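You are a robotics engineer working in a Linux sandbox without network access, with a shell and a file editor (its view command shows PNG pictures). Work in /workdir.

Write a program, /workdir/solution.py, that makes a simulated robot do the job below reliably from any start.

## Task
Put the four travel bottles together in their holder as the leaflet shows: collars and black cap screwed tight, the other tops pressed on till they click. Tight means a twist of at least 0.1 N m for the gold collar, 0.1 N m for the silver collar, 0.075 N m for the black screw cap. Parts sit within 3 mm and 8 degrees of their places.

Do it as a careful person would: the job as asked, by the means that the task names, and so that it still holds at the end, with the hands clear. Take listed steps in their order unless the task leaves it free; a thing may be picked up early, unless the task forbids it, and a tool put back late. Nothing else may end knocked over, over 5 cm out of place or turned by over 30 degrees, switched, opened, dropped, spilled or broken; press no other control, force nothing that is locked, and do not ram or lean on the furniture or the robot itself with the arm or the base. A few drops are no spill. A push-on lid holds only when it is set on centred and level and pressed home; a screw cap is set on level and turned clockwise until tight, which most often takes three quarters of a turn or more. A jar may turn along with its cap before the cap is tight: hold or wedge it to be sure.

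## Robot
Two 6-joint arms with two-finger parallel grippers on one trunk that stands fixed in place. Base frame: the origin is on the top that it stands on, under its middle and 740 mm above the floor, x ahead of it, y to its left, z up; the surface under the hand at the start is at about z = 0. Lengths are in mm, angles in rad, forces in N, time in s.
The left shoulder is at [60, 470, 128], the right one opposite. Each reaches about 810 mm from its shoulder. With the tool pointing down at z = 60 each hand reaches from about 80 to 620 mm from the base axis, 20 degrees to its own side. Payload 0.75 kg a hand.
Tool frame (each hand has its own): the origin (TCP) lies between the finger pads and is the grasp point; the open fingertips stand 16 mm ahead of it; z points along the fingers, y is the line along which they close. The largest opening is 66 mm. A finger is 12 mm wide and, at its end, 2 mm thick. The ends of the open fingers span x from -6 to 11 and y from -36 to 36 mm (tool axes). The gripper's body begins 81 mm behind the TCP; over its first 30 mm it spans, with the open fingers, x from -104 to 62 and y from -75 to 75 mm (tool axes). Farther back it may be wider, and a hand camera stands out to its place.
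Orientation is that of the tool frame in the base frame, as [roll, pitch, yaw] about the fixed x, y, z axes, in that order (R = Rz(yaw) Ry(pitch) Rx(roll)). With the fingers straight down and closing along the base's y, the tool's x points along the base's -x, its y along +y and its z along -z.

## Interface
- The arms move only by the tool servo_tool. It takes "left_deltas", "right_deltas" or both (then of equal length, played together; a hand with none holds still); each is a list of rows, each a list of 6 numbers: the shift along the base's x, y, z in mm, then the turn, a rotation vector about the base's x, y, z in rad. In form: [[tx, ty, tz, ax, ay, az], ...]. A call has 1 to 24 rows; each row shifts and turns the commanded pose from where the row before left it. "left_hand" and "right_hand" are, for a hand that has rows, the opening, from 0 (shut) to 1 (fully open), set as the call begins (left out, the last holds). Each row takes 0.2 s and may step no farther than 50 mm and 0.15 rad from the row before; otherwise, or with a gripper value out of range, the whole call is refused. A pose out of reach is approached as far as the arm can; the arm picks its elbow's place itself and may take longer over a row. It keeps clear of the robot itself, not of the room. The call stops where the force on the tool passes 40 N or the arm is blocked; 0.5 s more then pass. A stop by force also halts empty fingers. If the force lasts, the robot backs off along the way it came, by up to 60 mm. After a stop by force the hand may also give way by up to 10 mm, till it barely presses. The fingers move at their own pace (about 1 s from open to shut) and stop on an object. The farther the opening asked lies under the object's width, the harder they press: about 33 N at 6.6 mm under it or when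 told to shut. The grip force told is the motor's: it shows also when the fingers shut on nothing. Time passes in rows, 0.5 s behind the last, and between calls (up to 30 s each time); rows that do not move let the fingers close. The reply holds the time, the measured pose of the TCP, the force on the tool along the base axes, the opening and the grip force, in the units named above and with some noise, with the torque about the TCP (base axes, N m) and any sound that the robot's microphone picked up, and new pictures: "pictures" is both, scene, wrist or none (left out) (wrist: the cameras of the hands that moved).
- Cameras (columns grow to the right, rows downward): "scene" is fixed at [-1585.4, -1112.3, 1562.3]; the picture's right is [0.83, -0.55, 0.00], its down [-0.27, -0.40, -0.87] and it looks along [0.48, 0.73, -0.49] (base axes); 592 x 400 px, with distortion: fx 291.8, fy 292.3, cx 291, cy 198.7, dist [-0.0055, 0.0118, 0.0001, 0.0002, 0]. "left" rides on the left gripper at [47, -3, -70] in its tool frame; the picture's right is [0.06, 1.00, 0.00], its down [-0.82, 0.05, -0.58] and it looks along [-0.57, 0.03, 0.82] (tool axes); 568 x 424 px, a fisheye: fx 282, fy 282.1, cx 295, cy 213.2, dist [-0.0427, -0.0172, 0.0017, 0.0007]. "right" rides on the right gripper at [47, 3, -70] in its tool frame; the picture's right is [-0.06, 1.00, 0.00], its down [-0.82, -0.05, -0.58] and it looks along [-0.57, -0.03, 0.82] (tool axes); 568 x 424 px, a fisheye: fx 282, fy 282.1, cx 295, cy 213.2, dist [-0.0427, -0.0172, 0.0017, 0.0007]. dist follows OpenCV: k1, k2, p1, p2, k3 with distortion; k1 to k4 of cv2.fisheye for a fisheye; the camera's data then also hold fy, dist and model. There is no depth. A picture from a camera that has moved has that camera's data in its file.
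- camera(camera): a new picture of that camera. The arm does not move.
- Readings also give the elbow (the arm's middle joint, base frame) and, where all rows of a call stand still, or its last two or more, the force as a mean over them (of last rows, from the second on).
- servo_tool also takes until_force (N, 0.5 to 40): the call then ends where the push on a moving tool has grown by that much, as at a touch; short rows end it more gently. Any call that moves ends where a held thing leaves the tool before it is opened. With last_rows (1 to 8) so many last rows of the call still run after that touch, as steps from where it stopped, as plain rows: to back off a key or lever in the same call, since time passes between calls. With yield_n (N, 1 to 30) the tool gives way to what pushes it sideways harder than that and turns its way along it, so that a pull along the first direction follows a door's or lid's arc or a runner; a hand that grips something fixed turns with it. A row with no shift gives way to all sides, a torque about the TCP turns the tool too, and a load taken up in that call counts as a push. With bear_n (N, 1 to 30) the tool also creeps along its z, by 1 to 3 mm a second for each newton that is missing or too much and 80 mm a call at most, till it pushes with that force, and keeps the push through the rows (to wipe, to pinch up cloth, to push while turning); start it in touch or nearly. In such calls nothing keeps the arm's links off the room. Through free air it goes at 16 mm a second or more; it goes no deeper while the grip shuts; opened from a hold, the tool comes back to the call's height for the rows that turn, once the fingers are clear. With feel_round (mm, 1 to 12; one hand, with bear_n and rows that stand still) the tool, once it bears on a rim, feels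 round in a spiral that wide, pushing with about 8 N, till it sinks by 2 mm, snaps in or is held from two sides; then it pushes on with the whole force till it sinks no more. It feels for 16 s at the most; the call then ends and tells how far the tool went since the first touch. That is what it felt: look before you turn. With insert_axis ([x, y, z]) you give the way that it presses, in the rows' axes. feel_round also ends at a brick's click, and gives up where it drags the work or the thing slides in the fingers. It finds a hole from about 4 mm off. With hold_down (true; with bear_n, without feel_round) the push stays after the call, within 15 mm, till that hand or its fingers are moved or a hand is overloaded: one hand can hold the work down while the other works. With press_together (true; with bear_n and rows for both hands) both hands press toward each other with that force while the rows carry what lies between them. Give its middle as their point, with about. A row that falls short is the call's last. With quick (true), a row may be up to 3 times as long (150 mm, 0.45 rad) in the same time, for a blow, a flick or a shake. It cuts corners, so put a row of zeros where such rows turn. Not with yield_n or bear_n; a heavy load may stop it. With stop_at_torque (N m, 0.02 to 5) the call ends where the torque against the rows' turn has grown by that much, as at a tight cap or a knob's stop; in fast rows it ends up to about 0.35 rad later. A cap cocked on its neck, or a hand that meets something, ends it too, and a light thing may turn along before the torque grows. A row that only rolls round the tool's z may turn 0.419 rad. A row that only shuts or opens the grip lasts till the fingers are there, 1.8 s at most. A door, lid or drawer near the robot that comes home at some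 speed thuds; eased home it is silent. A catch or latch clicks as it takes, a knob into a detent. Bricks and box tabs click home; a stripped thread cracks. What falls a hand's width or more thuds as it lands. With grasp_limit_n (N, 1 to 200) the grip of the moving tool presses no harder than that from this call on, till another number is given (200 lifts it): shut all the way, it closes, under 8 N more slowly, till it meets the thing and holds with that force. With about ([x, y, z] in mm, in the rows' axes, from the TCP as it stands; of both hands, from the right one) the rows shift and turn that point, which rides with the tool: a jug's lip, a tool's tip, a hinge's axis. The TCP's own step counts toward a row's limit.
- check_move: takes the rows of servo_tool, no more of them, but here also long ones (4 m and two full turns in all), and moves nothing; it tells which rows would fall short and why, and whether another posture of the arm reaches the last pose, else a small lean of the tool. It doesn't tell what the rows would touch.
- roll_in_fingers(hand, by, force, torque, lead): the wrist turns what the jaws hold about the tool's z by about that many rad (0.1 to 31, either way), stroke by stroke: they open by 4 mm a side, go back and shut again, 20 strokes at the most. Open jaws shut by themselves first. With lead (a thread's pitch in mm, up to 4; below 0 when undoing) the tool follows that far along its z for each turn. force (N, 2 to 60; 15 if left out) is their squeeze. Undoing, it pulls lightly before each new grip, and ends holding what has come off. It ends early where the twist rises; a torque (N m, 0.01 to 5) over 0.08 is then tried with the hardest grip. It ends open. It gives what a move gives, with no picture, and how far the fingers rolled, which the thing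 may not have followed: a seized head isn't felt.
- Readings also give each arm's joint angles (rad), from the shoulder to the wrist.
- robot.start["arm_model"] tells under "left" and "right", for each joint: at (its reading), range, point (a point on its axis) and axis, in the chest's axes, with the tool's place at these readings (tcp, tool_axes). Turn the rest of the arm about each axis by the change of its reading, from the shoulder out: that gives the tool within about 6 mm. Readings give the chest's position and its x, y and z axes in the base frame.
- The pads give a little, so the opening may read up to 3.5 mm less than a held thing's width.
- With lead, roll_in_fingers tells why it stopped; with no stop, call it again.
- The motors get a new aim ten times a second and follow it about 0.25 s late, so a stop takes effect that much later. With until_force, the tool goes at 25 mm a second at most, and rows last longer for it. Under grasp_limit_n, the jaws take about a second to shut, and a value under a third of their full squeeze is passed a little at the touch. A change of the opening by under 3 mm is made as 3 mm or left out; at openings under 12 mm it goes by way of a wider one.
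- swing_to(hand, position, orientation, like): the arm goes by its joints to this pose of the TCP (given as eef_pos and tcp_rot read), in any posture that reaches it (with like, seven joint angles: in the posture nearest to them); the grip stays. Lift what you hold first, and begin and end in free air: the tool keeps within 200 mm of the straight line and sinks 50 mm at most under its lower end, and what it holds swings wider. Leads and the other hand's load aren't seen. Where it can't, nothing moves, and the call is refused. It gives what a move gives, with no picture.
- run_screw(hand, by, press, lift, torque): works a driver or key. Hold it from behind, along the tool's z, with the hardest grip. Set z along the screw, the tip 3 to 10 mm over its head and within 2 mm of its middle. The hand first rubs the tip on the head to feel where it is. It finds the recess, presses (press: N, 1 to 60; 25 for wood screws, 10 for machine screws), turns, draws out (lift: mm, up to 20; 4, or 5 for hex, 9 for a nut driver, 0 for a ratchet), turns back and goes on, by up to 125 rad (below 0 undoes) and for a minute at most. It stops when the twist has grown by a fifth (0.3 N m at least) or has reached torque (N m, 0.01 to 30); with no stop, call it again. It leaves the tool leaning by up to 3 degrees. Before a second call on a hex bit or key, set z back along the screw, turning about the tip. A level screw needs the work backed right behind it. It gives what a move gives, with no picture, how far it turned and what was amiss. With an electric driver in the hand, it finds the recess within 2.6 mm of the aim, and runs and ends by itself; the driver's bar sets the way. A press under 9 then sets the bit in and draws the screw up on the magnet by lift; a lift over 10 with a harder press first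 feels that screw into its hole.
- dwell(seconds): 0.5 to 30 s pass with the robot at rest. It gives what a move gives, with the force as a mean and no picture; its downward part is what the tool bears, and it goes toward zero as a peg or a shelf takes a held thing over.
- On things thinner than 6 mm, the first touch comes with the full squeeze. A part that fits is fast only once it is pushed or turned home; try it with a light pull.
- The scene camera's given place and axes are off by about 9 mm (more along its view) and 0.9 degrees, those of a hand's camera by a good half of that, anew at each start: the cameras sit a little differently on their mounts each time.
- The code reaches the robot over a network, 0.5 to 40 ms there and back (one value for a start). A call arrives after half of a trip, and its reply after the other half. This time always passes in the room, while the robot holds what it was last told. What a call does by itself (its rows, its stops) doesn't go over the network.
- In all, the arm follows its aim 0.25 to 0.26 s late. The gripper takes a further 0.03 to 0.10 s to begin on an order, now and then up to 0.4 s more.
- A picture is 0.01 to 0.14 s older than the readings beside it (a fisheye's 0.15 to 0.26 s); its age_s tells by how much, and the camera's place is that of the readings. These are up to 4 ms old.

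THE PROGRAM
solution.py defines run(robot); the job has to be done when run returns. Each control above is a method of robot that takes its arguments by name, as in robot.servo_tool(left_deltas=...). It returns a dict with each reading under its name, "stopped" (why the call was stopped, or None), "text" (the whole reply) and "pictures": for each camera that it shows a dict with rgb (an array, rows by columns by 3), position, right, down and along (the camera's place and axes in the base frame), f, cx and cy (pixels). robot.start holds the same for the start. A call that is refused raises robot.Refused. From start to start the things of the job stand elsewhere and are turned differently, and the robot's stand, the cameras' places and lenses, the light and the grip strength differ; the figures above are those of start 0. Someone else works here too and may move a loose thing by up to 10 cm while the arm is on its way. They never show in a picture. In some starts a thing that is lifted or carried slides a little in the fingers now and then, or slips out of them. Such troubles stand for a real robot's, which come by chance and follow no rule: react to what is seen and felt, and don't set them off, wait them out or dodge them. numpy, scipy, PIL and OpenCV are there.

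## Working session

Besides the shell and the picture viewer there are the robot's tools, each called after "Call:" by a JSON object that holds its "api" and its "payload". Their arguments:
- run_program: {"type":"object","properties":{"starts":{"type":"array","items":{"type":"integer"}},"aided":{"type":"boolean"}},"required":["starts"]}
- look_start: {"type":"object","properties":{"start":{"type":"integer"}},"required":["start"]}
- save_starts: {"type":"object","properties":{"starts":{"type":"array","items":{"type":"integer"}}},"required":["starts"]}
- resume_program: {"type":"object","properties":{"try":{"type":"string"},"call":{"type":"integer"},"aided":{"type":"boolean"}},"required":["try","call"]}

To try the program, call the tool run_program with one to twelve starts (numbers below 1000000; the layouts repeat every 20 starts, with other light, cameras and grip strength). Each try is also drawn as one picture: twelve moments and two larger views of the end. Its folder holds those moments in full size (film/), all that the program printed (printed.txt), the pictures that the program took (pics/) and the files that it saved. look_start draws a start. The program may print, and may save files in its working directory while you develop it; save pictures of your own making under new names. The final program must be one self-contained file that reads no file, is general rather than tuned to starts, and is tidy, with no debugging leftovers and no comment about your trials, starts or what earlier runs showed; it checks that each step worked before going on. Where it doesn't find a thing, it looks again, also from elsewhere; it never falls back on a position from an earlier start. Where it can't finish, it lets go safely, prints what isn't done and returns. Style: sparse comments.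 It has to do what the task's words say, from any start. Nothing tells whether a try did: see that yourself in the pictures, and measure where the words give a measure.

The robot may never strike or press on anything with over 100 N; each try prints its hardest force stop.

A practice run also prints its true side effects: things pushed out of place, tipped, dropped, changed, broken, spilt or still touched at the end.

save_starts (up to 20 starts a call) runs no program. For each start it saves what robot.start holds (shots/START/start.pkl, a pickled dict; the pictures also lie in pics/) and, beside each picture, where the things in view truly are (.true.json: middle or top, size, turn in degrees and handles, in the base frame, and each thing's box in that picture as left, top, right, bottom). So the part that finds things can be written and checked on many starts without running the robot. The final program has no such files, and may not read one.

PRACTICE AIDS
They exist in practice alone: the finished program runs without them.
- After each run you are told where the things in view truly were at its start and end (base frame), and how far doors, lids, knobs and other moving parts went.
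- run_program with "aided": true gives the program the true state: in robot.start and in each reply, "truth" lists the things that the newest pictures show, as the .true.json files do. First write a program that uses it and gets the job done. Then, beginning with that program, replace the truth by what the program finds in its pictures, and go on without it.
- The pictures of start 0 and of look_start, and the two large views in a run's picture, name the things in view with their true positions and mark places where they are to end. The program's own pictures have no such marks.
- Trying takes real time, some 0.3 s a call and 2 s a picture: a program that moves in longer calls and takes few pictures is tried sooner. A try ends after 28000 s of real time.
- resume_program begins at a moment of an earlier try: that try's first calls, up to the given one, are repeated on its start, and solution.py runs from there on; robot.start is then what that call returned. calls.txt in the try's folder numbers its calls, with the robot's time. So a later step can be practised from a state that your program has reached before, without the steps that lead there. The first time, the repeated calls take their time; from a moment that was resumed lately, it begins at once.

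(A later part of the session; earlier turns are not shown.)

```bash
cd /workdir; cat src/j_handle.py
```

```text
# ---------------------------------------------------------------- handling one part

PECKS = (0, 0), (0, 0), (1, 0), (-1, 0), (0, 1), (0, -1), (2, 0), (-2, 0), (0, 2), (0, -2), (3, 0), (-3, 0)
FULL_TURN, TIGHT = 10., .1


class Handler(Planner):
    grip = None

    def leeways(self, part):
        """How far the part may have moved unnoticed: likely, and at most."""
        if part.hand:
            doubt = part.doubt(part.T, (2, .3, 2), (.7, 6, 3 * part.square), PAD)
        elif part.on is self.sight.holder:
            doubt = spread((.7, .7, .3), (1.2, 1.2, 2))
        elif part.on is self.sight.rack:
            doubt = part.doubt(part.T, (1, 1, 2), (1, 1, 0))
        elif part.on:
            return [spread((.2, .2, 1.5), 0)]
        else:
            doubt = part.doubt(part.T, (2, 2, .2), (0, 0, 5 * (part.square or part.stance == LYING)))
        return doubt, 9 * doubt

    def observe(self, view, *focus):
        """Updates the scene from the view; tells which of the parts in focus were seen."""
        sight, image, eye = self.sight, view.image(), self.scene.camera(view)[0][:3, 3]
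        if view.openings[view.h] > STROKE - .5:
            sight.track(view, self.scene.jaws[view.h], image)
        for body in (sight.holder, sight.rack):
            if body.T is not None and norm(body.T[:3, 3] - eye) < 330:
                sight.track(view, body, image)
        return [any(sight.track(view, part, image, leeway, least).taken
                    for leeway, least in zip(self.leeways(part), (.5, .6))) for part in focus]

    def stack(self, step):
        """The step's bottle and what is on it."""
        return [p for p in self.parts.values() if p.on and (step.bottle or step.name) in (p.name, p.on.name)]

    def watch(self, step, view):
        """Observes the step's part along with what it goes onto; true if the part was seen."""
        part = self.parts[step.name]
        near = [p for p in self.stack(step) if p is not part and norm(p.middle - self.scene.camera(view)[0][:3, 3]) < 220]
        return self.observe(view, *near, part)[-1]

    def jostled(self, step):
        """A touched bottle may have shifted in its pocket."""
        bottle = self.parts[step.bottle or step.name]
        if bottle.on:
            self.sight.loosen(bottle, spread((.6, .6, 0), (0, 0, 1)))

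    def hover(self, hand, tool, least, opening):
        """The lowest posture above the tool pose that has room all round."""
        found = None
        for z in range(int(least), int(least) + 100, 12):
            q = self.scene.joints_for(hand.h, shifted(tool, z * UP))
            found = found if q is None else q
            if q is None or hand.gap_at(q, opening) > 11:
                break
        if found is None:
            raise Trouble('out of reach')
        return found

    def roomy(self, part, tool):
        """The widest handy opening that leaves the fingers room."""
        widths = [min(STROKE, self.grip.width + extra) for extra in (18, 14, 11, 8)]
        return next((w for w in widths if self.room.gap(tool, w, [part], floor=6) > 3), widths[-1])

    def check_hold(self, hand):
        if abs(hand.opening + 1 - self.grip.width) > 4:
            raise Trouble('not in the fingers')

    def come_to(self, step, h, grip, spin, opening=None):
        """Brings the hand to the part from above, looking as it goes."""
        part, hand, self.grip = self.parts[step.name], self.use(h), grip

        def goal(z=0.):
            tool = part.T @ pose(rz(spin)) @ inv(grip.T)
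            lowest = min(apply(tool, FINGER_POINTS * [1, side, 1] + [0, side * grip.width, 0])[:, 2].min() for side in (1, -1))
            return shifted(tool, (z + max(0, .5 - lowest)) * UP)

        planned, opening = goal(), opening or self.roomy(part, goal())
        hand.travel(self.hover(hand, planned, 30, opening), opening, look=True)
        for height in (part.height - grip.at + 9 if part.stance == UPRIGHT else part.width / 2 + 10, None):
            if not self.watch(step, hand.view()) and not height and part.on is not self.base(step):
                raise Lost(part)
            if norm(twist_to(planned, goal()) / [9, 9, 9, .25, .25, .25]) > 1:
                raise Trouble('not as it was')
            if height:
                hand.move(goal(height), look=True)
        return hand, goal

    def take(self, step, h, grip, spin):
        part, (hand, goal) = self.parts[step.name], self.come_to(step, h, grip, spin)
        opening = hand.opening
        hand.ease(goal(), speed=.2)
        hand.settle(goal())
        if hand.miss(goal(), PAD)[2] > -4.5:
            hand.grip(0, 6)
        if abs(hand.opening + 1 - grip.width) > 3:
            hand.grip(opening)
            hand.rise(40)
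            raise Lost(part) if part.on is self.base(step) and not self.in_place(step) else Trouble('missed')
        self.scene.put_in_hand(part, h, 0.)
        self.sight.loosen(part, part.doubt(part.T, (.3, 1.5, .3), (2, 1, 1), PAD))
        heights = (grip.at,) if abs(grip.T[1, 2]) > .5 else (grip.at - 10, grip.at + 10)
        self.scene.know(part, np.array([carry_over(z * part.T[:3, 2])[1] for z in heights]),
                        -np.array([apply(part.T, [0, 0, z])[1] for z in heights]), [.3] * len(heights))
        part.on = None
        return hand

    def release(self, part, hand):
        hand.push(0, 1)
        hand.grip(self.roomy(part, hand.tool), 2)
        self.scene.let_go(part, 0.)

    def set_down(self, part, hand, T):
        def goal(z):
            return shifted(T @ inv(part.T), z * UP)

        hand.travel(self.hover(hand, goal(0), 20, hand.opening), look=True)
        self.check_hold(hand)
        self.observe(hand.view(), part)
        hand.move(goal(4))
        hand.ease(goal(0), free=False)
        hand.push(4, 2)
        self.check_hold(hand)
        self.release(part, hand)
        self.scene.put(part, T, part.doubt(T, (3, 3, .2), (.2, .2, 4)))
        hand.rise(40, look=True)
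        if not self.observe(hand.view(), part)[0]:
            raise Lost(part)

    def sunk(self, hand, goal, point=PAD):
        """Whether the held part gets below the goal, if need be with a light push."""
        if hand.miss(goal, point)[2] < 0:
            hand.push(5, 3)
        return hand.miss(goal, point)[2] >= 0

    def peck(self, step, hand, goal, gate, ahead, across):
        """Aims the held part a little aside and lowers it; false where it lands on the rim."""
        part, left = self.parts[step.name], unit(hand.tool[:3, 1] * [1, 1, 0])
        point, aside = apply(part.T, [0, 0, min(step.gates[0] - gate, self.grip.at)]), across * left + ahead * cross(left, UP)
        hand.ease(shifted(goal(gate + 4), aside), point, .2, look=True, free=False)
        self.check_hold(hand)
        self.watch(step, hand.view())
        hand.settle(shifted(goal(gate + 4), aside), point, .9, 2)
        hand.ease(shifted(goal(max(gate - 7, step.rest - 2)), aside), point, .1, free=False)
        self.jostled(step)
        return self.sunk(hand, goal(max(gate - 4, step.rest + 3)), point)

    def insert(self, step, hand, spin):
        """Takes the held part down past each rim, to where it rests."""
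        part = self.parts[step.name]

        def goal(z):
            return shifted(self.target(step) @ pose(rz(spin)) @ inv(part.T), z * UP)

        hand.travel(self.hover(hand, goal(0), step.gates[0] + 18, hand.opening), look=True)
        self.check_hold(hand)
        self.watch(step, hand.view())
        self.link.heard = ''
        if all(any(self.peck(step, hand, goal, gate, *aside) for aside in PECKS) for gate in step.gates):
            hand.rise(hand.miss(goal(step.rest - 2), PAD)[2], speed=.12, free=False)
            if self.sunk(hand, goal(step.rest + 2)) or self.sunk(hand, goal(step.rest + 5)):
                return
        hand.rise(hand.miss(goal(step.gates[0] + 15), PAD)[2], speed=.2, free=False)
        raise Trouble('will not go in')

    def press(self, hand, forces, travel):
        """Bears down harder and harder till the part clicks, or the hand has sunk that far."""
        lowest = hand.tool[2, 3] - travel
        for force in forces:
            if 'snap' in self.link.heard or hand.tool[2, 3] < lowest or not hand.push(force, 3):
                break
        return 'snap' in self.link.heard

    def stroke(self, step, hand):
        """Turns the gripped part by small steps as far as the wrist goes; true once the twist shows that it is tight."""
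        part, side, gripped = self.parts[step.name], SIDE[hand.h], hand.opening
        twists, over = part.twists, 0
        while side * hand.arm.q[5] < 2.7 and hand.opening > gripped - 1.5:
            running = np.median(twists) if len(twists) > 3 else .15
            roll = .06 if twists and twists[-1] > running + .06 else .2
            if not hand.push(4, 2, roll, still=0):
                break
            part.turned += roll
            twists.append(self.link.reply[hand.h + '_moment'][2])
            excess = twists[-1] - running - TIGHT
            over = over + 1 + (excess > .06) if excess > .01 else 0
            if over >= 4:
                hand.push(0, 1, -.05)
                part.stalls += 1
                return part.turned > .7 * FULL_TURN or part.stalls > 2
        return False

    def seat(self, step):
        """Notes the part as sitting on its place."""
        part, base = self.parts[step.name], self.base(step)
        turn = round(math.atan2(*(inv(base.T) @ part.T)[1::-1, 0]) / (math.pi / 2)) * math.pi / 2
        above = 0 if part.fast else step.rest * max(0, 1 - part.turned / FULL_TURN)
        noise = spread((.6, .6, .1), (.2, .2, 2)) if part.square else spread((.3, .3, 1), (.5, .5, 0))
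        self.scene.put_on(part, base, inv(base.T) @ self.target(step) @ pose(rz(turn), above * UP), noise)
        part.on = base

    def in_place(self, step):
        """Looks for the part on its place from the side."""
        view = self.look_at(self.parts[step.name].middle, np.arange(-90, 91, 30) * DEG)
        return bool(view) and self.watch(step, view)

    def leave(self, step, hand):
        """Lets go of the part on its place, and looks how it sits."""
        part = self.parts[step.name]
        if part.hand:
            self.release(part, hand)
        self.seat(step)
        self.jostled(step)
        hand.rise(35, look=True)
        if not (self.watch(step, hand.view()) or step.screwed or part.fast or self.in_place(step)):
            raise Lost(part)
```

```bash
cd /workdir; cat src/k_job.py
```

```text
# ---------------------------------------------------------------- the job

class Job(Handler):
    def check_end(self, part):
        """From afar a part's two ends can look alike: looks closely which is which."""
        if part.stance == LYING:
            mouth = (part.shape.edges[:, 13] == RIM).any()
            headings = math.atan2(part.T[1, 2], part.T[0, 2]) + (np.array([0, 180, 20, -20, 160, 200]) + 90 * (not mouth)) * DEG
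            view = self.look_at(part.middle, headings, 125, (50, 35) if mouth else (20, 35, 10))
        else:
            view = self.look_at(part.middle, np.arange(-90, 91, 30) * DEG, 140, (35, 20))
        if view:
            self.observe(view)
            self.sight.tell_ends(view, part)
            if not self.observe(view, part)[0]:
                raise Lost(part)
            part.sure = True

    def glance(self, point, headings, distance):
        view = self.look_at(point, np.array(headings) * DEG, distance, (20, 35))
        if view:
            self.observe(view)
        return [view] if view else []

    def seek(self, part, views=()):
        """Looks round where the part last was, then everywhere, and closely at whatever may be it."""
        views, last, checked = list(views), part.hint, []
        rounds = [(-15, 0, 15), (-70, -50, -30), (30, 50, 70)] * (last is not None) + [None]
        stances = sorted((UPRIGHT, LYING, INVERTED), key=lambda stance: stance != part.usual)

        def shown_in(pictures, least=.7):
            return bool(pictures) and self.sight.find(part, Search(self.scene, pictures), stances, least)

        part.hint = None
        while not shown_in(views):
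            if part.hint is not None and len(checked) < 4 and all(norm(part.hint - spot) > 15 for spot in checked):
                checked.append(part.hint)
                close = self.glance(part.hint, range(-90, 91, 30), 160)
                if shown_in(close):
                    break
                views += close
            elif rounds:
                headings = rounds.pop(0)
                views += self.glance(last * [1, 1, 0], headings, 240) if headings else self.survey(NEAR + FAR)
            else:
                return shown_in(views, .55)
        return True

    def take_stock(self):
        """Finds the fixtures and all the parts."""
        sight, views = self.sight, []
        for higher in (0, 50, -30):
            views += self.survey(NEAR, higher)
            if (sight.holder.T is not None or sight.calibrate(views)) and sight.find_rack(views):
                break
        if sight.holder.T is None:
            raise Trouble('the holder is not to be seen')
        self.room.background = [(BACKGROUND, pose(p=sight.holder.T[:3, 3]))]
        sight.find_leaflet(views)
        for view in self.survey(FAR):
            self.observe(view)
            views.append(view)
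        if sight.rack.T is None and not sight.find_rack(views):
            raise Trouble('the rack is not to be seen')
        if sight.leaflet.T is None:
            sight.find_leaflet(views)
        search = Search(self.scene, views)
        for part in self.parts.values():
            sight.find(part, search, [] if part.name in HANGS else [part.usual], .7)
        for part in self.parts.values():
            if part.T is None:
                self.seek(part, views)

    def fetch(self, step):
        part = self.parts[step.name]
        if part.name in ROLLING and not part.sure:
            self.check_end(part)
        lift = self.lift(part)
        self.take(step, *self.plan(step)).rise(lift, free=False)

    def deliver(self, step):
        part = self.parts[step.name]
        hand = self.hands[part.hand]
        self.check_hold(hand)
        place, spin = self.destination(step, self.grip.width, 8 * part.tries)
        if place.onward:
            part.sure, part.tries = part.sure and not part.tries, 0
            return self.set_down(part, hand, place.T @ pose(rz(spin)))
        part.tries += 1
        self.insert(step, hand, spin)
        if step.rest and not step.screwed:
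            part.fast = self.press(hand, (10, 16, 22) if hand.tool[2, 2] < -.98 else (), step.rest + 2)
        self.leave(step, hand)

    def screw(self, step):
        hand = self.take(step, *self.approach(step, [step.grips[0]], wound=True))
        self.parts[step.name].fast = self.stroke(step, hand)
        self.leave(step, hand)

    def click(self, step):
        """Presses the part home with the fingertips."""
        part, self.link.heard = self.parts[step.name], ''
        hand, goal = self.come_to(step, *self.approach(step, step.pushes), opening=step.pushes[0].width)
        hand.ease(goal(4))
        hand.settle(goal(4), height=2)
        hand.ease(goal(-1.5), speed=.1, free=False)
        part.fast = self.press(hand, (10, 16, 22, 28, 33)[:4 + part.presses], step.rest + 6)
        part.presses += 1
        hand.push(0, 1)
        self.leave(step, hand)

    def askew(self, step):
        return step.rest and self.base(step).T[2, 2] < math.cos(2.5 * DEG)

    def straighten(self, step):
        """Frees a bottle that has jammed aslant in its pocket, by its top."""
        part, bottle = self.parts[step.name], STEP_OF[step.bottle]
        hand = self.take(step, *self.approach(step, [step.grips[lean] for lean in (0, 15, -15)]))
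        T = self.scene.placed(part)[0]
        level = pose(turn_onto(T[:3, 2], UP) @ T[:3, :3], self.target(bottle)[:3, 3] + step.seat * UP) @ inv(part.T)
        hand.ease(shifted(level, 3 * UP), free=False)
        hand.settle(shifted(level, 3 * UP))
        hand.ease(level, free=False)
        for other in STEPS:
            if self.parts[other.name] in self.stack(step):
                self.seat(other)
        self.leave(step, hand)

    def tug(self, step):
        """Lifts a part that gave no click. It is fast if its bottle comes along; else it stays in the hand."""
        part, bottle, sight = self.parts[step.name], self.base(step), self.sight
        hand = self.take(step, *self.approach(step, [step.grips[lean] for lean in (0, 15, -15)]))
        low = hand.tool
        hand.rise(10, speed=.15, look=True, free=False)
        view = hand.view()
        image, standing, qualities = view.image(), bottle.T, []
        for bottle.T in (shifted(standing, hand.tool[:3, 3] - low[:3, 3]), standing):
            qualities.append(self.scene.fit(view, image, bottle, spread(.7, 1.5)).quality)
        part.presses, part.fast = 0, qualities[0] > qualities[1]
        if part.fast:
            hand.ease(low, free=False)
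            hand.push(5, 2)
            self.leave(step, hand)
        else:
            part.tries += 1
            hand.rise(step.gates[0] + 10, free=False)

    def recover(self, trouble):
        hand = self.hands[self.active]
        lost = trouble.part if isinstance(trouble, Lost) else None
        if hand.held and abs(hand.opening + 1 - self.grip.width) > 4:
            lost = hand.held
        if lost:
            lost.lose(self.scene.placed(lost)[0])
        if isinstance(trouble, Blocked):
            hand.arm.forget_aim()
        if not hand.held:
            hand.grip(STROKE if hand.tool[2, 3] > 150 else hand.opening + 8)
        if isinstance(trouble, Blocked):
            hand.arm.run([hand.raised(hand.arm.q, 30)], .3, free=False)

    def carry_out(self, step):
        part, troubles, straightened, placed = self.parts[step.name], 0, 0, None
        for _ in range(40):
            try:
                if part.T is None:
                    part.home = shifted(self.target(step), step.rest * UP), self.base(step)
                    if not self.seek(part):
                        if placed is None:
                            raise Trouble('not found')
                        part.T = placed
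                        self.seat(step)
                elif part.hand:
                    placed = None
                    self.deliver(step)
                elif part.on is not self.base(step):
                    self.fetch(step)
                elif step.screwed and not part.fast:
                    self.screw(step)
                elif step.rest and not part.fast:
                    self.click(step) if part.presses < 3 else self.tug(step)
                elif self.askew(step) and straightened < 2:
                    straightened += 1
                    self.straighten(step)
                else:
                    return
            except Trouble as trouble:
                troubles += 1
                placed = part.T if part.on is self.base(step) else placed
                self.recover(trouble)
                if troubles > 8:
                    raise
        raise Trouble('too many tries')

    def withdraw(self):
        """Sets down whatever is held, and parks the hand."""
        hand = self.hands[self.active]
        for _ in range(3):
            try:
                if hand.held:
                    place, spin = self.destination(STEP_OF[hand.held.name], self.grip.width, np.inf)
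                    self.set_down(hand.held, hand, place.T @ pose(rz(spin)))
                return hand.travel(station(hand.h, *PARKED), STROKE)
            except Trouble as trouble:
                self.recover(trouble)


def run(robot):
    job, open_steps = Job(robot), list(STEPS)
    try:
        job.take_stock()
        while open_steps:
            job.carry_out(open_steps[0])
            open_steps.pop(0)
    except Exception as trouble:
        print(f'Stopped ({trouble}). Not in place: ' + ', '.join(step.name for step in open_steps))
    job.withdraw()
```

```bash
cd /workdir; cat src/d_sight.py src/d_search.py src/b_things.py
```

```text
UPRIGHT, LYING, INVERTED = 0, 90, 180
ROLLING = 'blue cap', 'black screw cap', 'red bulb', 'roller ball'


class Part(Body):
    """Its origin is the middle of its lower end, and its z points to its upper end."""

    def __init__(self, name, shape, stance):
        super().__init__(name, shape)
        self.usual, self.square = stance, name in POCKETS
        self.height, self.width = shape.high[2], 2 * shape.high[0]
        self.foot = 2 * shape.corners[shape.corners[:, 2] < .5, 0].max()
        self.home = None
        self.lose(None)

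    def lose(self, T):
        self.hint = None if T is None else apply(T, self.shape.centre)
        self.T, self.hand, self.on, self.fast, self.sure, self.tries = None, None, None, False, False, 0
        self.twists, self.turned, self.stalls, self.presses = [], 0., 0, 0

    @property
    def stance(self):
        return UPRIGHT if self.T[2, 2] > .75 else INVERTED if self.T[2, 2] < -.75 else LYING

    @property
    def middle(self):
        return apply(self.T, self.shape.centre)

    def grounded(self, R, spot):
        return pose(R, np.r_[spot - (R @ self.shape.centre)[:2], -(self.shape.corners @ R[2]).min()])

    def resting(self, stance, spot, yaw):
        return self.grounded(rz(yaw) @ ry(stance * DEG), spot)

    def doubt(self, T, shift, turn, about=None):
        """Covariance of the pose, from deviations about the part's middle or another point."""
        A = carry_over(T[:3, 3] - (apply(T, self.shape.centre) if about is None else about))
        return A @ spread(shift, turn) @ A.T

    def guesses(self, stance, spot):
        yaws = range(0, 360, 30) if stance == LYING else range(0, 90, 18) if self.square else [0]
        for yaw in yaws:
            T = self.resting(stance, spot, yaw * DEG)
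            yield T, self.doubt(T, (4, 4, .2), (.2, .2, 12 * (len(yaws) > 1)))


class Sight:
    """Finds things in the pictures and keeps the scene up to date."""

    def __init__(self, link):
        self.holder, self.rack, self.leaflet = Body('holder', HOLDER), Body('rack', RACK), Body('leaflet', LEAFLET)
        self.parts = {name: Part(name, shape, LYING if name in (*ROLLING, *HANGS) else UPRIGHT)
                      for name, shape in SHAPES.items()}
        self.scene = Scene(link, [self.holder, self.rack, self.leaflet, *self.parts.values()])

    def track(self, view, body, image=None, leeway=None, least=.55):
        """Takes the body's place in this picture into the scene. It may have moved by `leeway` since last seen."""
        scene, image = self.scene, view.image() if image is None else image
        fit, moved = scene.fit(view, image, body), False
        if leeway is not None and fit.count and (fit.quality < .85 or fit.surprise > 40):
            loose = scene.fit(view, image, body, leeway)
            if loose.count > .7 * fit.count and loose.quality > fit.quality + (.15 if fit.surprise < 40 else -.05):
                fit, moved = loose, True
        fit.taken = fit.count >= 12 and fit.quality > least and fit.surprise < 40
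        if fit.taken:
            fit.moved = leeway is not None and (moved or scene.mismatch(view, body, fit) > 22)
            if fit.moved:
                self.loosen(body, leeway)
            scene.absorb(view, body, fit)
        return fit

    def loosen(self, body, noise):
        """The body may have moved, with all that is on it."""
        rows = np.zeros((len(self.scene.P), 6))
        for part in [body] + [p for p in self.parts.values() if p.on is body]:
            rows[part.at] = carry_over(part.T[:3, 3] - body.T[:3, 3])
        self.scene.P += rows @ noise @ rows.T

    def tell_ends(self, view, part):
        """Turns the part end for end if its outline, or the rim of its mouth, fits better so."""
        scene, image, scores = self.scene, view.image(), []
        poses = part.T, part.T @ pose(ry(math.pi), part.height * UP)
        if part.stance == LYING:
            poses = part.T, pose(p=part.middle) @ pose(rz(math.pi)) @ pose(p=-part.middle) @ part.T
        doubts = [part.doubt(T, (2, 2, .2), (0, 0, 3)) for T in poses]
        for part.T, doubt in zip(poses, doubts):
            fit = scene.fit(view, image, part, doubt)
            rim = part.shape.edges[fit.rows, 13] == RIM if fit.count else np.zeros(0, bool)
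            scores.append(fit.quality + (fit.found[rim].mean() if rim.sum() > 12 else .42))
        part.T = poses[0]
        if scores[1] > scores[0]:
            scene.put(part, poses[1], doubts[1])
            self.track(view, part, image)

    def calibrate(self, views):
        """Finds the holder, and from it each arm's errors. False unless both cameras have seen it well."""
        scene, holder, found = self.scene, self.holder, []
        for view in views:
            search = Search(scene, [view])
            score, T, scale = search.fixture(holder, (.92, 1, 1.08))
            if score > .2:
                camera = search.cameras[0]
                T = shifted(T, (camera[:3, 3] - T[:3, 3] - 26 * UP) * (1 - 1 / scale))
                fit = Fit(view.lens, view.image(), HOLDER, inv(camera) @ T, spread(5, 3), scene.others(view))
                if fit.quality > .65 and fit.count > 120:
                    found.append((view, fit, (camera @ fit.T)[:2, 3]))
        spot = np.median([f[2] for f in found] or [(0, 0)], 0)
        found = [f for f in found if norm(f[2] - spot) < 90]
        if any(sum(f[0].h == h for f in found) < 2 for h in HANDS):
            return False
        scene.put(holder, pose(p=[*spot, 0]), spread((50, 50, 0), (0, 0, 5)))
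        for h in HANDS:
            for view in [v for v in views if v.h == h][:3]:
                self.track(view, scene.jaws[h])
        prior = scene.P.copy()
        for view, fit, _ in found:
            soft = np.linalg.inv(np.eye(6) + fit.information @ spread(1, 1.5))
            fit.information, fit.pull = soft @ fit.information, soft @ fit.pull
            scene.absorb(view, holder, fit)
        for _ in range(2):
            fits = [(view, scene.fit(view, view.image(), holder, spread(1, .3))) for view in views]
            scene.P = prior.copy()
            for view, fit in fits:
                if fit.quality > .6 and fit.count > 60:
                    scene.absorb(view, holder, fit)
        return True

    def find_rack(self, views):
        score, T, _ = Search(self.scene, views).fixture(self.rack)
        if score > .3:
            self.scene.put(self.rack, T, spread((4, 4, 0), (0, 0, 2)))
            if sum(self.track(view, self.rack).taken for view in self.nearest(views, T[:3, 3], 8)) < 2:
                self.rack.T = None
        return self.rack.T is not None

    def find_leaflet(self, views):
        score, T, _ = Search(self.scene, views).fixture(self.leaflet)
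        if score > .3:
            self.scene.put(self.leaflet, T, spread(0, 0))
        return self.leaflet.T is not None

    def nearest(self, views, point, n):
        ranked = []
        for view in views:
            P = apply(inv(self.scene.camera(view)[0]), point)
            hidden = any(crossings(shape, T, P[None], 2.)[0] < .6 for shape, T in self.scene.others(view))
            if view.lens.shows(view.lens.project(P), 15) and not hidden:
                ranked.append((norm(P) / unit(P)[2] ** .5, view))
        return [view for _, view in sorted(ranked, key=lambda r: r[0])[:n]]

    def try_poses(self, part, views, guesses):
        """How well the part fits in the best of these poses at one spot, and the scene as it would then be."""
        scene, memo, ranked = self.scene, self.scene.memo(), []
        views, best = self.nearest(views, apply(guesses[0][0], part.shape.centre), 4), (0., None)
        images = [view.image() for view in views]
        for T, noise in guesses if views else ():
            scene.put(part, T, noise)
            fit = scene.fit(views[0], images[0], part)
            ranked.append((fit.count and fit.quality + .3 * fit.filled - .002 * fit.surprise, T, noise))
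        for _, T, noise in sorted(ranked, key=lambda r: -r[0])[:3]:
            scene.restore(memo)
            scene.put(part, T, noise)
            fits = [self.track(view, part, image, least=.4) for view, image in zip(views, images)]
            score = sum(f.count ** .5 * f.quality * ramp(f.filled, .2, .6) * math.exp(-f.surprise / 100)
                        for f in fits if f.count) / (1 + sum(f.count ** .5 for f in fits))
            if score > best[0]:
                best = score, scene.memo()
        scene.restore(memo)
        return best

    def candidates(self, part, search, stances):
        """Groups of poses to try, each with what the part would stand on."""
        for y in HOLES if part.name in HANGS else ():
            T = self.rack.T @ pose(p=(0, y, RACK.high[2] - HANGS[part.name]))
            yield [(T, part.doubt(T, (2, 2, .5), (1, 1, 0)))], self.rack
        if part.home:
            T, base = part.home
            yield [(T, part.doubt(T, (1, 1, 2), (1, 1, 0)))], base
        for level in (0, HOLDER.high[2])[:1 + bool(part.home)]:
            for stance in stances:
                spots = search.spots(part, level + (part.width if stance == LYING else part.height) / 2, part.width)
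                for strength, spot in spots[:16 if stance == part.usual else 6]:
                    borne = not level or HOLDER.distance(apply(inv(self.holder.T), [[*spot, 20]]))[0] < 2
                    if strength > .35 * spots[0][0] and borne:
                        yield [(shifted(T, level * UP), doubt) for T, doubt in part.guesses(stance, spot)], None

    def find(self, part, search, stances, least):
        """Puts the part where it fits best, if that is good enough; else notes that spot as worth a closer look."""
        best = .4, None, None
        for guesses, on in self.candidates(part, search, stances):
            score, memo = self.try_poses(part, search.views, guesses)
            if score > best[0]:
                best, part.hint = (score, memo, on), apply(guesses[0][0], part.shape.centre)
            if score > .85:
                break
        part.score = best[0]
        if best[0] > least:
            self.scene.restore(best[1])
            part.on = best[2]
            search.exclude(part)
        return part.T is not None
# ---------------------------------------------------------------- finding things

CELL = 3.
GRID = np.dstack(np.meshgrid(np.arange(-45, 720, CELL), np.arange(-600, 600, CELL), indexing='ij')).astype(np.float32)


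def main_look(shape):
    return LOOK_NAMES[int(np.median(shape.edges[:, 14]))]


class Search:
    """Lays the views over one another on a level plane, leaving out what known things cover."""

    def __init__(self, scene, views):
        self.scene, self.views = scene, views
        self.cameras = [scene.camera(view)[0] for view in views]
        self.rays = {view.h: view.lens.rays(3) for view in views}
        self.free = []
        for view, camera in zip(views, self.cameras):
            self.free.append(np.ones(self.rays[view.h].shape[:2], np.uint8))
            for shape, T in scene.others(view) + [(shape, inv(camera) @ T) for shape, T in STANDING]:
                self.cover(len(self.free) - 1, shape, T)

    def cover(self, i, shape, T):
        rays = self.rays[self.views[i].h]
        self.free[i] &= np.isinf(crossings(shape, T, rays.reshape(-1, 3), 3.)).reshape(rays.shape[:2])

    def exclude(self, body):
        for i, camera in enumerate(self.cameras):
            self.cover(i, body.shape, inv(camera) @ body.T)

    def layers(self, z):
        for view, camera, free in zip(self.views, self.cameras, self.free):
            into = inv(camera).astype(np.float32)
            P = GRID @ into[:3, :2].T + (into[:3, 2] * np.float32(z) + into[:3, 3])
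            uv = view.lens.project(P)
            weight = view.lens.shows(uv) * sample(free, uv / 3, cv2.INTER_NEAREST) * (norm(P) / 300) ** -3
            yield to_hsv(sample(view.rgb, uv) / view.grey), weight

    def evidence(self, z, look, rule=None):
        """How much each cell looks like `look`, and how well it is seen."""
        total, seen = 0, 0
        for hsv, weight in self.layers(z):
            like = likeness(hsv, LOOKS[look])
            if rule:
                like = like * rule(hsv[..., 2], like * weight)
            total, seen = total + like * weight, seen + weight
        return total / (seen + .02), seen / (seen + .05)

    def fixture(self, body, scales=(1.,)):
        """The best match of the body's plan view: score, pose, scale."""
        z, look, rectangles = PLANS[body.name]
        like, seen = self.evidence(z, look, brightest if look == 'wood' else lambda v, _: ramp(v, 1.05, 1.2))
        field, best = ((2 * like - 1) * seen).astype(np.float32), (-np.inf,)
        x, y = np.meshgrid(np.arange(-70, 71, CELL), np.arange(-240, 241, CELL), indexing='ij')
        for yaw in np.arange(-10, 11, 2) * DEG:
            for scale in scales:
                u, v = (x * math.cos(yaw) + y * math.sin(yaw)) / scale, (y * math.cos(yaw) - x * math.sin(yaw)) / scale
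                plan = np.zeros(x.shape, np.float32)
                for cx, cy, hx, hy, weight in rectangles:
                    plan[(abs(u - cx) < hx) & (abs(v - cy) < hy)] = weight
                score = cv2.filter2D(field, -1, plan / abs(plan).sum(), borderType=cv2.BORDER_CONSTANT)
                if score.max() > best[0]:
                    spot = GRID[np.unravel_index(score.argmax(), score.shape)]
                    best = score.max(), pose(rz(yaw), [*spot, 0]), scale
        return best

    def spots(self, part, z, size):
        """Places that look like the part, the likeliest first."""
        look = main_look(part.shape)
        rules = {'white': lambda v, _: ramp(against_ground(v), 1.03, 1.12),
                 'silver': lambda v, _: ramp(abs(against_ground(v) - 1), .1, .25)}
        like = self.evidence(z, look, rules.get(look))[0].astype(np.float32)
        near, far = (cv2.GaussianBlur(like, (0, 0), k * size / CELL) for k in (.3, 1.))
        score = near - far
        peaks = np.argwhere((score == cv2.dilate(score, np.ones((7, 7)))) & (score > .06))
        return sorted(((score[i, j], GRID[i, j]) for i, j in peaks), key=lambda p: -p[0])


def brightest(v, weight):
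    strong = weight > .1 * weight.max()
    return ramp(v / np.percentile(v[strong], 80), .65, .8) if strong.any() else 0


def against_ground(v):
    return v * 128 / np.maximum(cv2.medianBlur(np.clip(v * 128, 0, 255).astype(np.uint8), 19), 1)
FINGERS = {side: finger(side) for side in (1, -1)}
JAWS = open_jaws(JAW_EDGES)
WRIST_PARTS = Shape(box((-30, 45), (-75, 75), (-112, -80)), box((-104, 62), (-28, 28), (-150, -81)),
                    box((-35, 35), (-35, 35), (-215, -112)), box((30, 66), (-22, 22), (-90, -64)))

POCKETS = {'spray bottle': (90, 19), 'dropper bottle': (25, 16), 'roller bottle': (-33, 13),
           'dabber bottle': (-90, 17)}
HOLES = 67.5, 22.5, -22.5, -67.5
HANGS = {'spray pump': 61.5, 'pipette': 57.5, 'glass stopper': 42}


def holder_shape(hx=32, hy=125, top=26, pockets=POCKETS.values()):
    return Shape(box((-hx, hx), (-hy, hy), (0, top), 'wood'),
                 *[box((-11, 11), (s * hy, s * (hy + 22)), (0, 3)) for s in (1, -1)],
                 rims=[opening(square(y, half, top - 1.4), UP, 'wood', .7) for y, half in pockets])


def rack_shape(hx=16, hy=99, top=70, beam=20, post=8, foot=4.3, fx=24.9, hole=4.6):
    return Shape(box((-hx, hx), (-hy, hy), (top - beam, top), 'wood'), box((-fx, fx), (-hy, hy), (0, foot), 'wood'),
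                 *[box((-hx, hx), (s * (hy - post), s * hy), (foot, top - beam), 'wood') for s in (1, -1)],
                 *[box((-11, 11), (s * hy, s * (hy + 22)), (0, 3)) for s in (1, -1)],
                 rims=[opening(ring(top, hole) + [0, -22.5, 0], UP, 'wood')])


HOLDER, RACK = holder_shape(), rack_shape()
LEAFLET = Shape(Solid([(x, y, z) for y in (-210, 210) for x, z in ((0, 0), (193, 265), (193, 0))]))
STANDING = [(Shape(turned(None, (0, 55), (900, 55), n=12)), np.eye(4))] + [
    (Shape(turned(None, (0, 100), (25, 100), n=12), turned(None, (25, 65), (170, 65), n=12)),
     pose(p=shoulder(h) * [1, 1, 0])) for h in HANDS]
# The wall behind the holder, and the strip along it where other things stand; in the holder's frame.
BACKGROUND = Shape(box((345, 420), (-900, 900), (0, 130)), box((400, 500), (-900, 900), (0, 900)))

# Plan views for the search: height, look, and rectangles (x, y, half x, half y, weight).
PLANS = {
    'holder': (26, 'wood', [(0, 0, 42, 135, -.5), (0, 0, 32, 125, 1)] + [(0, y, a, a, -1.5) for y, a in POCKETS.values()]),
    'rack': (70, 'wood', [(8, 0, 24, 110, -.8), (0, 0, 16, 99, 1), (0, 0, 7, 80, .2)]),
    'leaflet': (0, 'white', [(-5, 0, 25, 235, -1), (10, 0, 10, 210, 1.5)])}

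SHAPES = {
    'spray bottle': bottle('blue', 18, 5.8, 55.8, 60, 15.2, 9.6, 74),
    'dropper bottle': bottle('green', 15, 4.8, 49.7, 54, 12.2, 8.1, 68),
    'roller bottle': bottle('orange', 12, 3.8, 55.7, 60, 9.2, 7.1, 74),
    'dabber bottle': bottle('magenta', 16, 5.2, 35.7, 40, 13.2, 8.1, 54),
    'blue cap': Shape(turned('blue', (0, 16.85), (45.5, 16.85), (46.1, 16.2)), rims=[opening(ring(0, 14), -UP, 'blue')]),
    'gold collar': Shape(turned('gold', (0, 16.5), (1.8, 16.5)), turned('gold', (1.8, 13.6), (12.8, 13.6), (14.3, 12.5)),
                         rims=[opening(ring(14.3, 6.45), UP, 'gold', .15)]),
    'red bulb': Shape(turned('red', (0, 8.2), (21, 9), (26, 8.7), (30.5, 7.3), (33.3, 4)),
                      rims=[opening(ring(0, 4.3), -UP, 'red')]),
    'black screw cap': Shape(turned('black', (0, 11), (29.2, 11), (30, 10.2)), rims=[opening(ring(0, 7.7), -UP, 'silver')]),
    'silver collar': Shape(turned('silver', (0, 12), (12.8, 12), (14.3, 11.2), slop=.3),
                           rims=[opening(ring(14.3, 4.6), UP, 'silver', .15)]),
    'spray head': Shape(turned('black', (0, 7), (13.3, 7), (13.9, 6.4))),
    'roller ball': Shape(turned('white', (0, 3.2), (1, 3.9), (8, 3.9), slop=.3),
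                         turned('white', (8, 6.9), (16, 6.9), (19.7, 5.2), slop=.3),
                         turned('silver', (19.7, 4), (22, 2.8), (23, 1), slop=.5)),
    'spray pump': Shape(turned('white', (0, 1.55), (54, 1.55), n=12), turned(None, (54, 4), (61.5, 4)),
                        turned('white', (61.5, 9), (63, 9)), turned('white', (63, 6.05), (76.4, 6.05)),
                        turned('white', (76.4, 2), (85.3, 2), n=12)),
    'pipette': Shape(turned('white', (0, 1), (8, 3.4), (57.5, 3.4), n=12), turned('white', (57.5, 7.5), (59, 7.5)),
                     turned('white', (59, 4.1), (72.7, 4.1), (73.4, 3.4))),
    'glass stopper': Shape(turned('pink', (0, 1.5), (34, 1.5), n=12), turned(None, (34, 4), (42, 4)),
                           turned('pink', (42, 7), (46.6, 8.7), (59, 8.6), (72.2, 2.1)))}
```

```bash
cd /workdir; cat src/d_scene.py src/a_geo.py
```

```text
# ---------------------------------------------------------------- where things and hands truly are

# For each arm: joint zeros, joint flex under load, base pose, camera mount, and what the model leaves out.
ZERO, FLEX, BASE, MOUNT, REST = slice(0, 6), slice(6, 10), slice(10, 16), slice(16, 22), slice(22, 28)
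ARM_SIGMA = np.r_[np.array([1.5, 1.2, 1.2, 4, 1.5, 2.5, .4, .8, 1, 1]) * DEG, 3, 3, 2, [.4 * DEG] * 3,
                  5, 5, 5, [.9 * DEG] * 3, .7, .7, .7, [.2 * DEG] * 3]


def spread(shift, turn):
    """Covariance of a pose from its deviations in mm and degrees."""
    return np.diag(np.r_[np.broadcast_to(shift, 3), np.broadcast_to(turn, 3) * DEG] ** 2)


def both(R):
    return np.kron(np.eye(2), R)


class Body:
    """T is the pose on the table, or in the tool's frame while a hand holds it; None while it is lost."""

    def __init__(self, name, shape):
        self.name, self.shape, self.T, self.hand, self.at = name, shape, None, None, None


class Scene:
    """One Kalman filter over both arms' errors and all bodies' poses."""

    def __init__(self, link, bodies):
        self.link, self.bodies = link, bodies
        self.at = {h: slice(28 * i, 28 * i + 28) for i, h in enumerate(HANDS)}
        for i, body in enumerate(bodies):
            body.at = slice(56 + 6 * i, 62 + 6 * i)
        self.x = np.zeros(56)
        self.P = np.diag(np.r_[ARM_SIGMA, ARM_SIGMA, np.zeros(6 * len(bodies))] ** 2)
        self.seen_from = {h: link.joints(h) for h in HANDS}
        self.mounts, self.grey = {}, {h: np.full(3, 160, np.float32) for h in HANDS}
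        self.jaws = {h: Body('jaws', JAWS) for h in HANDS}
        for h in HANDS:
            picture, reply = link.reply['pictures'][h], link.reply
            u, _, vt = np.linalg.svd(np.array([picture['right'], picture['down'], picture['along']]).T)
            tool = pose(Rotation.from_euler('xyz', reply[h + '_tcp_rot']).as_matrix(), reply[h + '_eef_pos'])
            self.mounts[h] = inv(tool) @ pose(u @ vt, picture['position'])
            self.jaws[h].T, self.jaws[h].hand = np.eye(4), h

    def kept(self, h, q):
        moved = norm(q - self.seen_from[h])
        return math.exp(-(moved + .03 * (moved > 0)) / .4)

    def tool(self, h, q=None):
        """The true tool pose at these joint readings, and its rate with the state."""
        q = self.link.joints(h) if q is None else q
        x, load, kept = self.x[self.at[h]], gravity_load(h, q)[1:5], self.kept(h, q)
        true = q + x[ZERO] + np.r_[0, x[FLEX] * load, 0]
        T, rates = shifted(fk(h, true), -shoulder(h)), jacobian(h, true)
        J = np.zeros((6, len(self.P)))
        J[:, self.at[h]] = np.c_[rates, rates[:, 1:5] * load, carry_over(T[:3, 3]), np.zeros((6, 6)), kept * np.eye(6)]
        return nudged(pose(rot(x[BASE][3:]), shoulder(h) + x[BASE][:3]) @ T, kept * x[REST]), J

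    def joints_for(self, h, goal):
        """The readings at which the true tool stands at `goal`; None if out of reach."""
        x = self.x[self.at[h]]
        goal = shifted(inv(pose(rot(x[BASE][3:]), shoulder(h) + x[BASE][:3])) @ goal, shoulder(h))
        q = ik(h, goal)
        for _ in range(2):
            if q is None:
                return None
            true = ik(h, nudged(goal, -self.kept(h, q) * x[REST]))
            q = None if true is None else true - x[ZERO] - np.r_[0, x[FLEX] * gravity_load(h, q)[1:5], 0]
        return q if slack(q) > 0 else None

    def riding(self, h, q, T, at):
        tool, J = self.tool(h, q)
        J = carry_over(tool[:3, :3] @ T[:3, 3]) @ J
        if at:
            J[:, at] += both(tool[:3, :3])
        return tool @ T, J

    def mount(self, h):
        return nudged(self.mounts[h], self.x[self.at[h]][MOUNT])

    def camera(self, view):
        first = self.at[view.h].start + MOUNT.start
        return self.riding(view.h, view.joints[view.h], self.mount(view.h), slice(first, first + 6))

    def placed(self, body, view=None):
        if body.hand:
            return self.riding(body.hand, view and view.joints[body.hand], body.T, body.at)
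        J = np.zeros((6, len(self.P)))
        J[:, body.at] = np.eye(6)
        return body.T, J

    def relative(self, view, body):
        (C, JC), (T, JT) = self.camera(view), self.placed(body, view)
        return inv(C) @ T, both(C[:3, :3].T) @ (JT - carry_over(T[:3, 3] - C[:3, 3]) @ JC)

    def put(self, body, T, noise, J=None, hand=None):
        """Gives the body a new pose whose error is J times the state's error, plus noise."""
        J = np.zeros((6, len(self.P))) if J is None else J
        rows = J @ self.P
        own = rows @ J.T + noise
        self.P[body.at], self.P[:, body.at] = rows, rows.T
        self.P[body.at, body.at] = own
        body.T, body.hand = T, hand

    def put_on(self, body, parent, T, noise):
        J = carry_over(parent.T[:3, :3] @ T[:3, 3]) @ self.placed(parent)[1]
        self.put(body, parent.T @ T, noise, J)

    def put_in_hand(self, body, h, noise):
        self.arrive(h, self.link.joints(h))
        (tool, JH), (T, JT) = self.tool(h), self.placed(body)
        J = both(tool[:3, :3].T) @ (JT - carry_over(T[:3, 3] - tool[:3, 3]) @ JH)
        self.put(body, inv(tool) @ T, noise, J, h)

    def let_go(self, body, noise):
        self.arrive(body.hand, self.link.joints(body.hand))
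        T, J = self.placed(body)
        self.put(body, T, noise, J)

    def know(self, body, H, miss, sigma):
        """Takes in that H times a twist of the body's pose should be `miss`."""
        PH = self.P[:, body.at] @ H.T
        gain = PH @ np.linalg.inv(H @ PH[body.at] + np.diag(np.square(sigma)))
        self.move_by(gain @ miss)
        self.P = self.P - gain @ PH.T

    def arrive(self, h, q):
        kept, first = self.kept(h, q), self.at[h].start + REST.start
        rest = slice(first, first + 6)
        self.x[rest] *= kept
        self.P[rest] *= kept
        self.P[:, rest] *= kept
        self.P[rest, rest] += np.diag((1 - kept ** 2) * ARM_SIGMA[REST] ** 2)
        self.seen_from[h] = q

    def view(self, h, picture):
        view = View(picture, h, {k: self.link.joints(k) for k in HANDS}, {k: self.link.opening(k) for k in HANDS})
        view.balance(self.camera(view)[0], self.grey[h])
        self.grey[h] = view.grey
        return view

    def hands_in(self, view):
        for h in HANDS:
            tool = self.tool(h, view.joints[h])[0]
            for side, shape in FINGERS.items():
                yield shape, tool @ pose(p=(0, side * view.openings[h] / 2, 0))
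            if h != view.h:
                yield WRIST_PARTS, tool

    def others(self, view, body=None):
        """Everything else that can be in the way of the view, in the camera's frame."""
        into = inv(self.camera(view)[0])
        shapes = [(b.shape, self.placed(b, view)[0]) for b in self.bodies if b is not body and b.T is not None]
        return [(shape, into @ T) for shape, T in shapes + list(self.hands_in(view))]

    def fit(self, view, image, body, noise=0.):
        self.arrive(view.h, view.joints[view.h])
        T, H = self.relative(view, body)
        into = both(T[:3, :3] @ body.T[:3, :3].T)
        S = H @ self.P @ H.T + into @ (noise + np.zeros((6, 6))) @ into.T
        others = [] if body.shape is JAWS else self.others(view, body)
        return Fit(view.lens, image, body.shape, T, S, others, body.hand == view.h)

    def move_by(self, step):
        self.x = self.x + step[:56]
        for body in self.bodies:
            if body.T is not None and step[body.at].any():
                body.T = nudged(body.T, step[body.at])

    def mismatch(self, view, body, fit):
        """Chi-square of a fit against the scene as it stands."""
        T, H = self.relative(view, body)
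        A, pull = fit.information, fit.pull - fit.information @ twist_to(fit.T, T)
        return pull @ np.linalg.solve(A + A @ H @ self.P @ H.T @ A + np.linalg.inv(spread(3, 10)), pull)

    def absorb(self, view, body, fit):
        self.arrive(view.h, view.joints[view.h])
        total = np.zeros(len(self.P))
        for _ in range(4):
            T, H = self.relative(view, body)
            PH = self.P @ H.T
            gain = PH @ np.linalg.inv(np.eye(6) + fit.information @ H @ PH)
            step = gain @ (fit.pull - fit.information @ (twist_to(fit.T, T) - H @ total)) - total
            total += step
            self.move_by(step)
            if norm((H @ step)[3:]) < .01:
                break
        self.P = self.P - gain @ fit.information @ PH.T
        self.P = (self.P + self.P.T) / 2

    def memo(self):
        return self.x.copy(), self.P.copy(), dict(self.seen_from), [(b.T, b.hand) for b in self.bodies]

    def restore(self, memo):
        self.x, self.P, self.seen_from = memo[0].copy(), memo[1].copy(), dict(memo[2])
        for body, (T, hand) in zip(self.bodies, memo[3]):
            body.T, body.hand = T, hand
import itertools
import math

import cv2
import numpy as np
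from scipy.spatial import ConvexHull
from scipy.spatial.transform import Rotation

# ---------------------------------------------------------------- geometry and arm kinematics

HANDS = ('left', 'right')
SIDE = {'left': -1., 'right': 1.}
OTHER = {'left': 'right', 'right': 'left'}
UP = np.array([0., 0., 1.])
DEG = math.pi / 180
UPPER_ARM, FOREARM, WRIST = (60., 300.), 300., 199.7
JOINT_MIN = np.array([-1.2, -1.1, .36, -2.3, .15, -2.95])
JOINT_MAX = np.array([2.6, 1.17, 2.95, 2.3, 2.13, 2.95])
STROKE = 66.


def rot(w):
    return cv2.Rodrigues(np.asarray(w, float))[0]


def rotvec(R):
    return Rotation.from_matrix(R).as_rotvec()


def norm(v):
    return np.sqrt((np.asarray(v) ** 2).sum(-1))


def unit(v):
    return np.asarray(v, float) / np.maximum(norm(v), 1e-12)[..., None]


def cross(a, b):
    a, b = np.asarray(a), np.asarray(b)
    return a[..., [1, 2, 0]] * b[..., [2, 0, 1]] - a[..., [2, 0, 1]] * b[..., [1, 2, 0]]


def ramp(x, zero, one):
    return np.clip((x - zero) / (one - zero), 0, 1)


def ry(a):
    c, s = math.cos(a), math.sin(a)
    return np.array([[c, 0, s], [0, 1., 0], [-s, 0, c]])


def rz(a):
    c, s = math.cos(a), math.sin(a)
    return np.array([[c, -s, 0], [s, c, 0], [0, 0, 1.]])


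def pose(R=np.eye(3), p=(0, 0, 0)):
    T = np.eye(4)
    T[:3, :3], T[:3, 3] = R, p
    return T


def inv(T):
    return pose(T[:3, :3].T, -T[:3, :3].T @ T[:3, 3])


def apply(T, P):
    return np.asarray(P) @ T[:3, :3].T + T[:3, 3]


def shifted(T, d):
    return pose(T[:3, :3], T[:3, 3] + d)


def nudged(T, twist):
    return pose(rot(twist[3:6]) @ T[:3, :3], T[:3, 3] + twist[:3])


def twist_to(T, goal):
    return np.r_[goal[:3, 3] - T[:3, 3], rotvec(goal[:3, :3] @ T[:3, :3].T)]


def carry_over(lever):
    """Maps a twist about one point to the same twist about the point `lever` away."""
    A = np.eye(6)
    A[:3, 3:] = cross(np.eye(3), lever).T
    return A


def turn_onto(a, b):
    c = cross(a, b)
    return rot(unit(c) * math.atan2(norm(c), a @ b))


def tool_axes(heading, tilt):
    """Fingers down, leaning forward along `heading` by `tilt`; the camera is behind them."""
    return rz(heading) @ ry(math.pi - tilt)


def shoulder(h):
    return np.array([60., -470. * SIDE[h], 128.])


def chain(h, q):
    """Tool pose, and a point and the axis of each joint."""
    s, base = SIDE[h], shoulder(h)
    R1 = rz(s * q[0])
    elbow = base + R1 @ ry(q[1]) @ np.array([UPPER_ARM[0], 0, UPPER_ARM[1]])
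    R3 = R1 @ ry(q[1] + q[2])
    wrist = elbow + FOREARM * R3[:, 2]
    R4 = R3 @ rz(s * q[3])
    R = R4 @ ry(q[4]) @ rz(s * q[5])
    points = np.array([base, base, elbow, wrist, wrist, wrist])
    axes = np.array([s * UP, R1[:, 1], R1[:, 1], s * R3[:, 2], R4[:, 1], s * R[:, 2]])
    return pose(R, wrist + WRIST * R[:, 2]), points, axes


def fk(h, q):
    return chain(h, q)[0]


def jacobian(h, q):
    T, points, axes = chain(h, q)
    return np.r_[cross(axes, T[:3, 3] - points).T, axes.T]


def ik(h, T):
    s, a, b = SIDE[h], math.hypot(*UPPER_ARM), FOREARM
    x, y, z = T[:3, 3] - WRIST * T[:3, 2] - shoulder(h)
    d = math.sqrt(x * x + y * y + z * z)
    if not 60 < d < a + b:
        return None
    azimuth = math.atan2(y, x)
    upper = math.atan2(math.hypot(x, y), z) - math.acos((a * a + d * d - b * b) / (2 * a * d))
    fore = upper + math.pi - math.acos((a * a + b * b - d * d) / (2 * a * b))
    lift = upper - math.atan2(*UPPER_ARM)
    M = (rz(azimuth) @ ry(fore)).T @ T[:3, :3]
    return np.array([s * azimuth, lift, fore - lift, s * math.atan2(M[1, 2], M[0, 2]),
                     math.acos(min(1, max(-1, M[2, 2]))), s * math.atan2(M[2, 1], -M[2, 0])])


def slack(q):
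    """Distance to the nearest joint limit; negative where the posture is not allowed."""
    return -1. if q is None else min((q - JOINT_MIN).min(), (JOINT_MAX - q).min())


def gravity_load(h, q):
    T, points, axes = chain(h, q)
    masses = ((.8, .35 * points[1] + .65 * points[2], 2), (.35, .6 * points[2] + .4 * points[3], 3),
              (.4, .2 * points[2] + .8 * points[3], 4), (.7, points[3] + 85 * T[:3, 2] - 8 * T[:3, 0], 6))
    torque = np.zeros(6)
    for mass, centre, n in masses:
        arm = (centre - points[:n]) / 1000
        torque[:n] += 9.81 * mass * (axes[:n, 1] * arm[:, 0] - axes[:n, 0] * arm[:, 1])
    return torque
```

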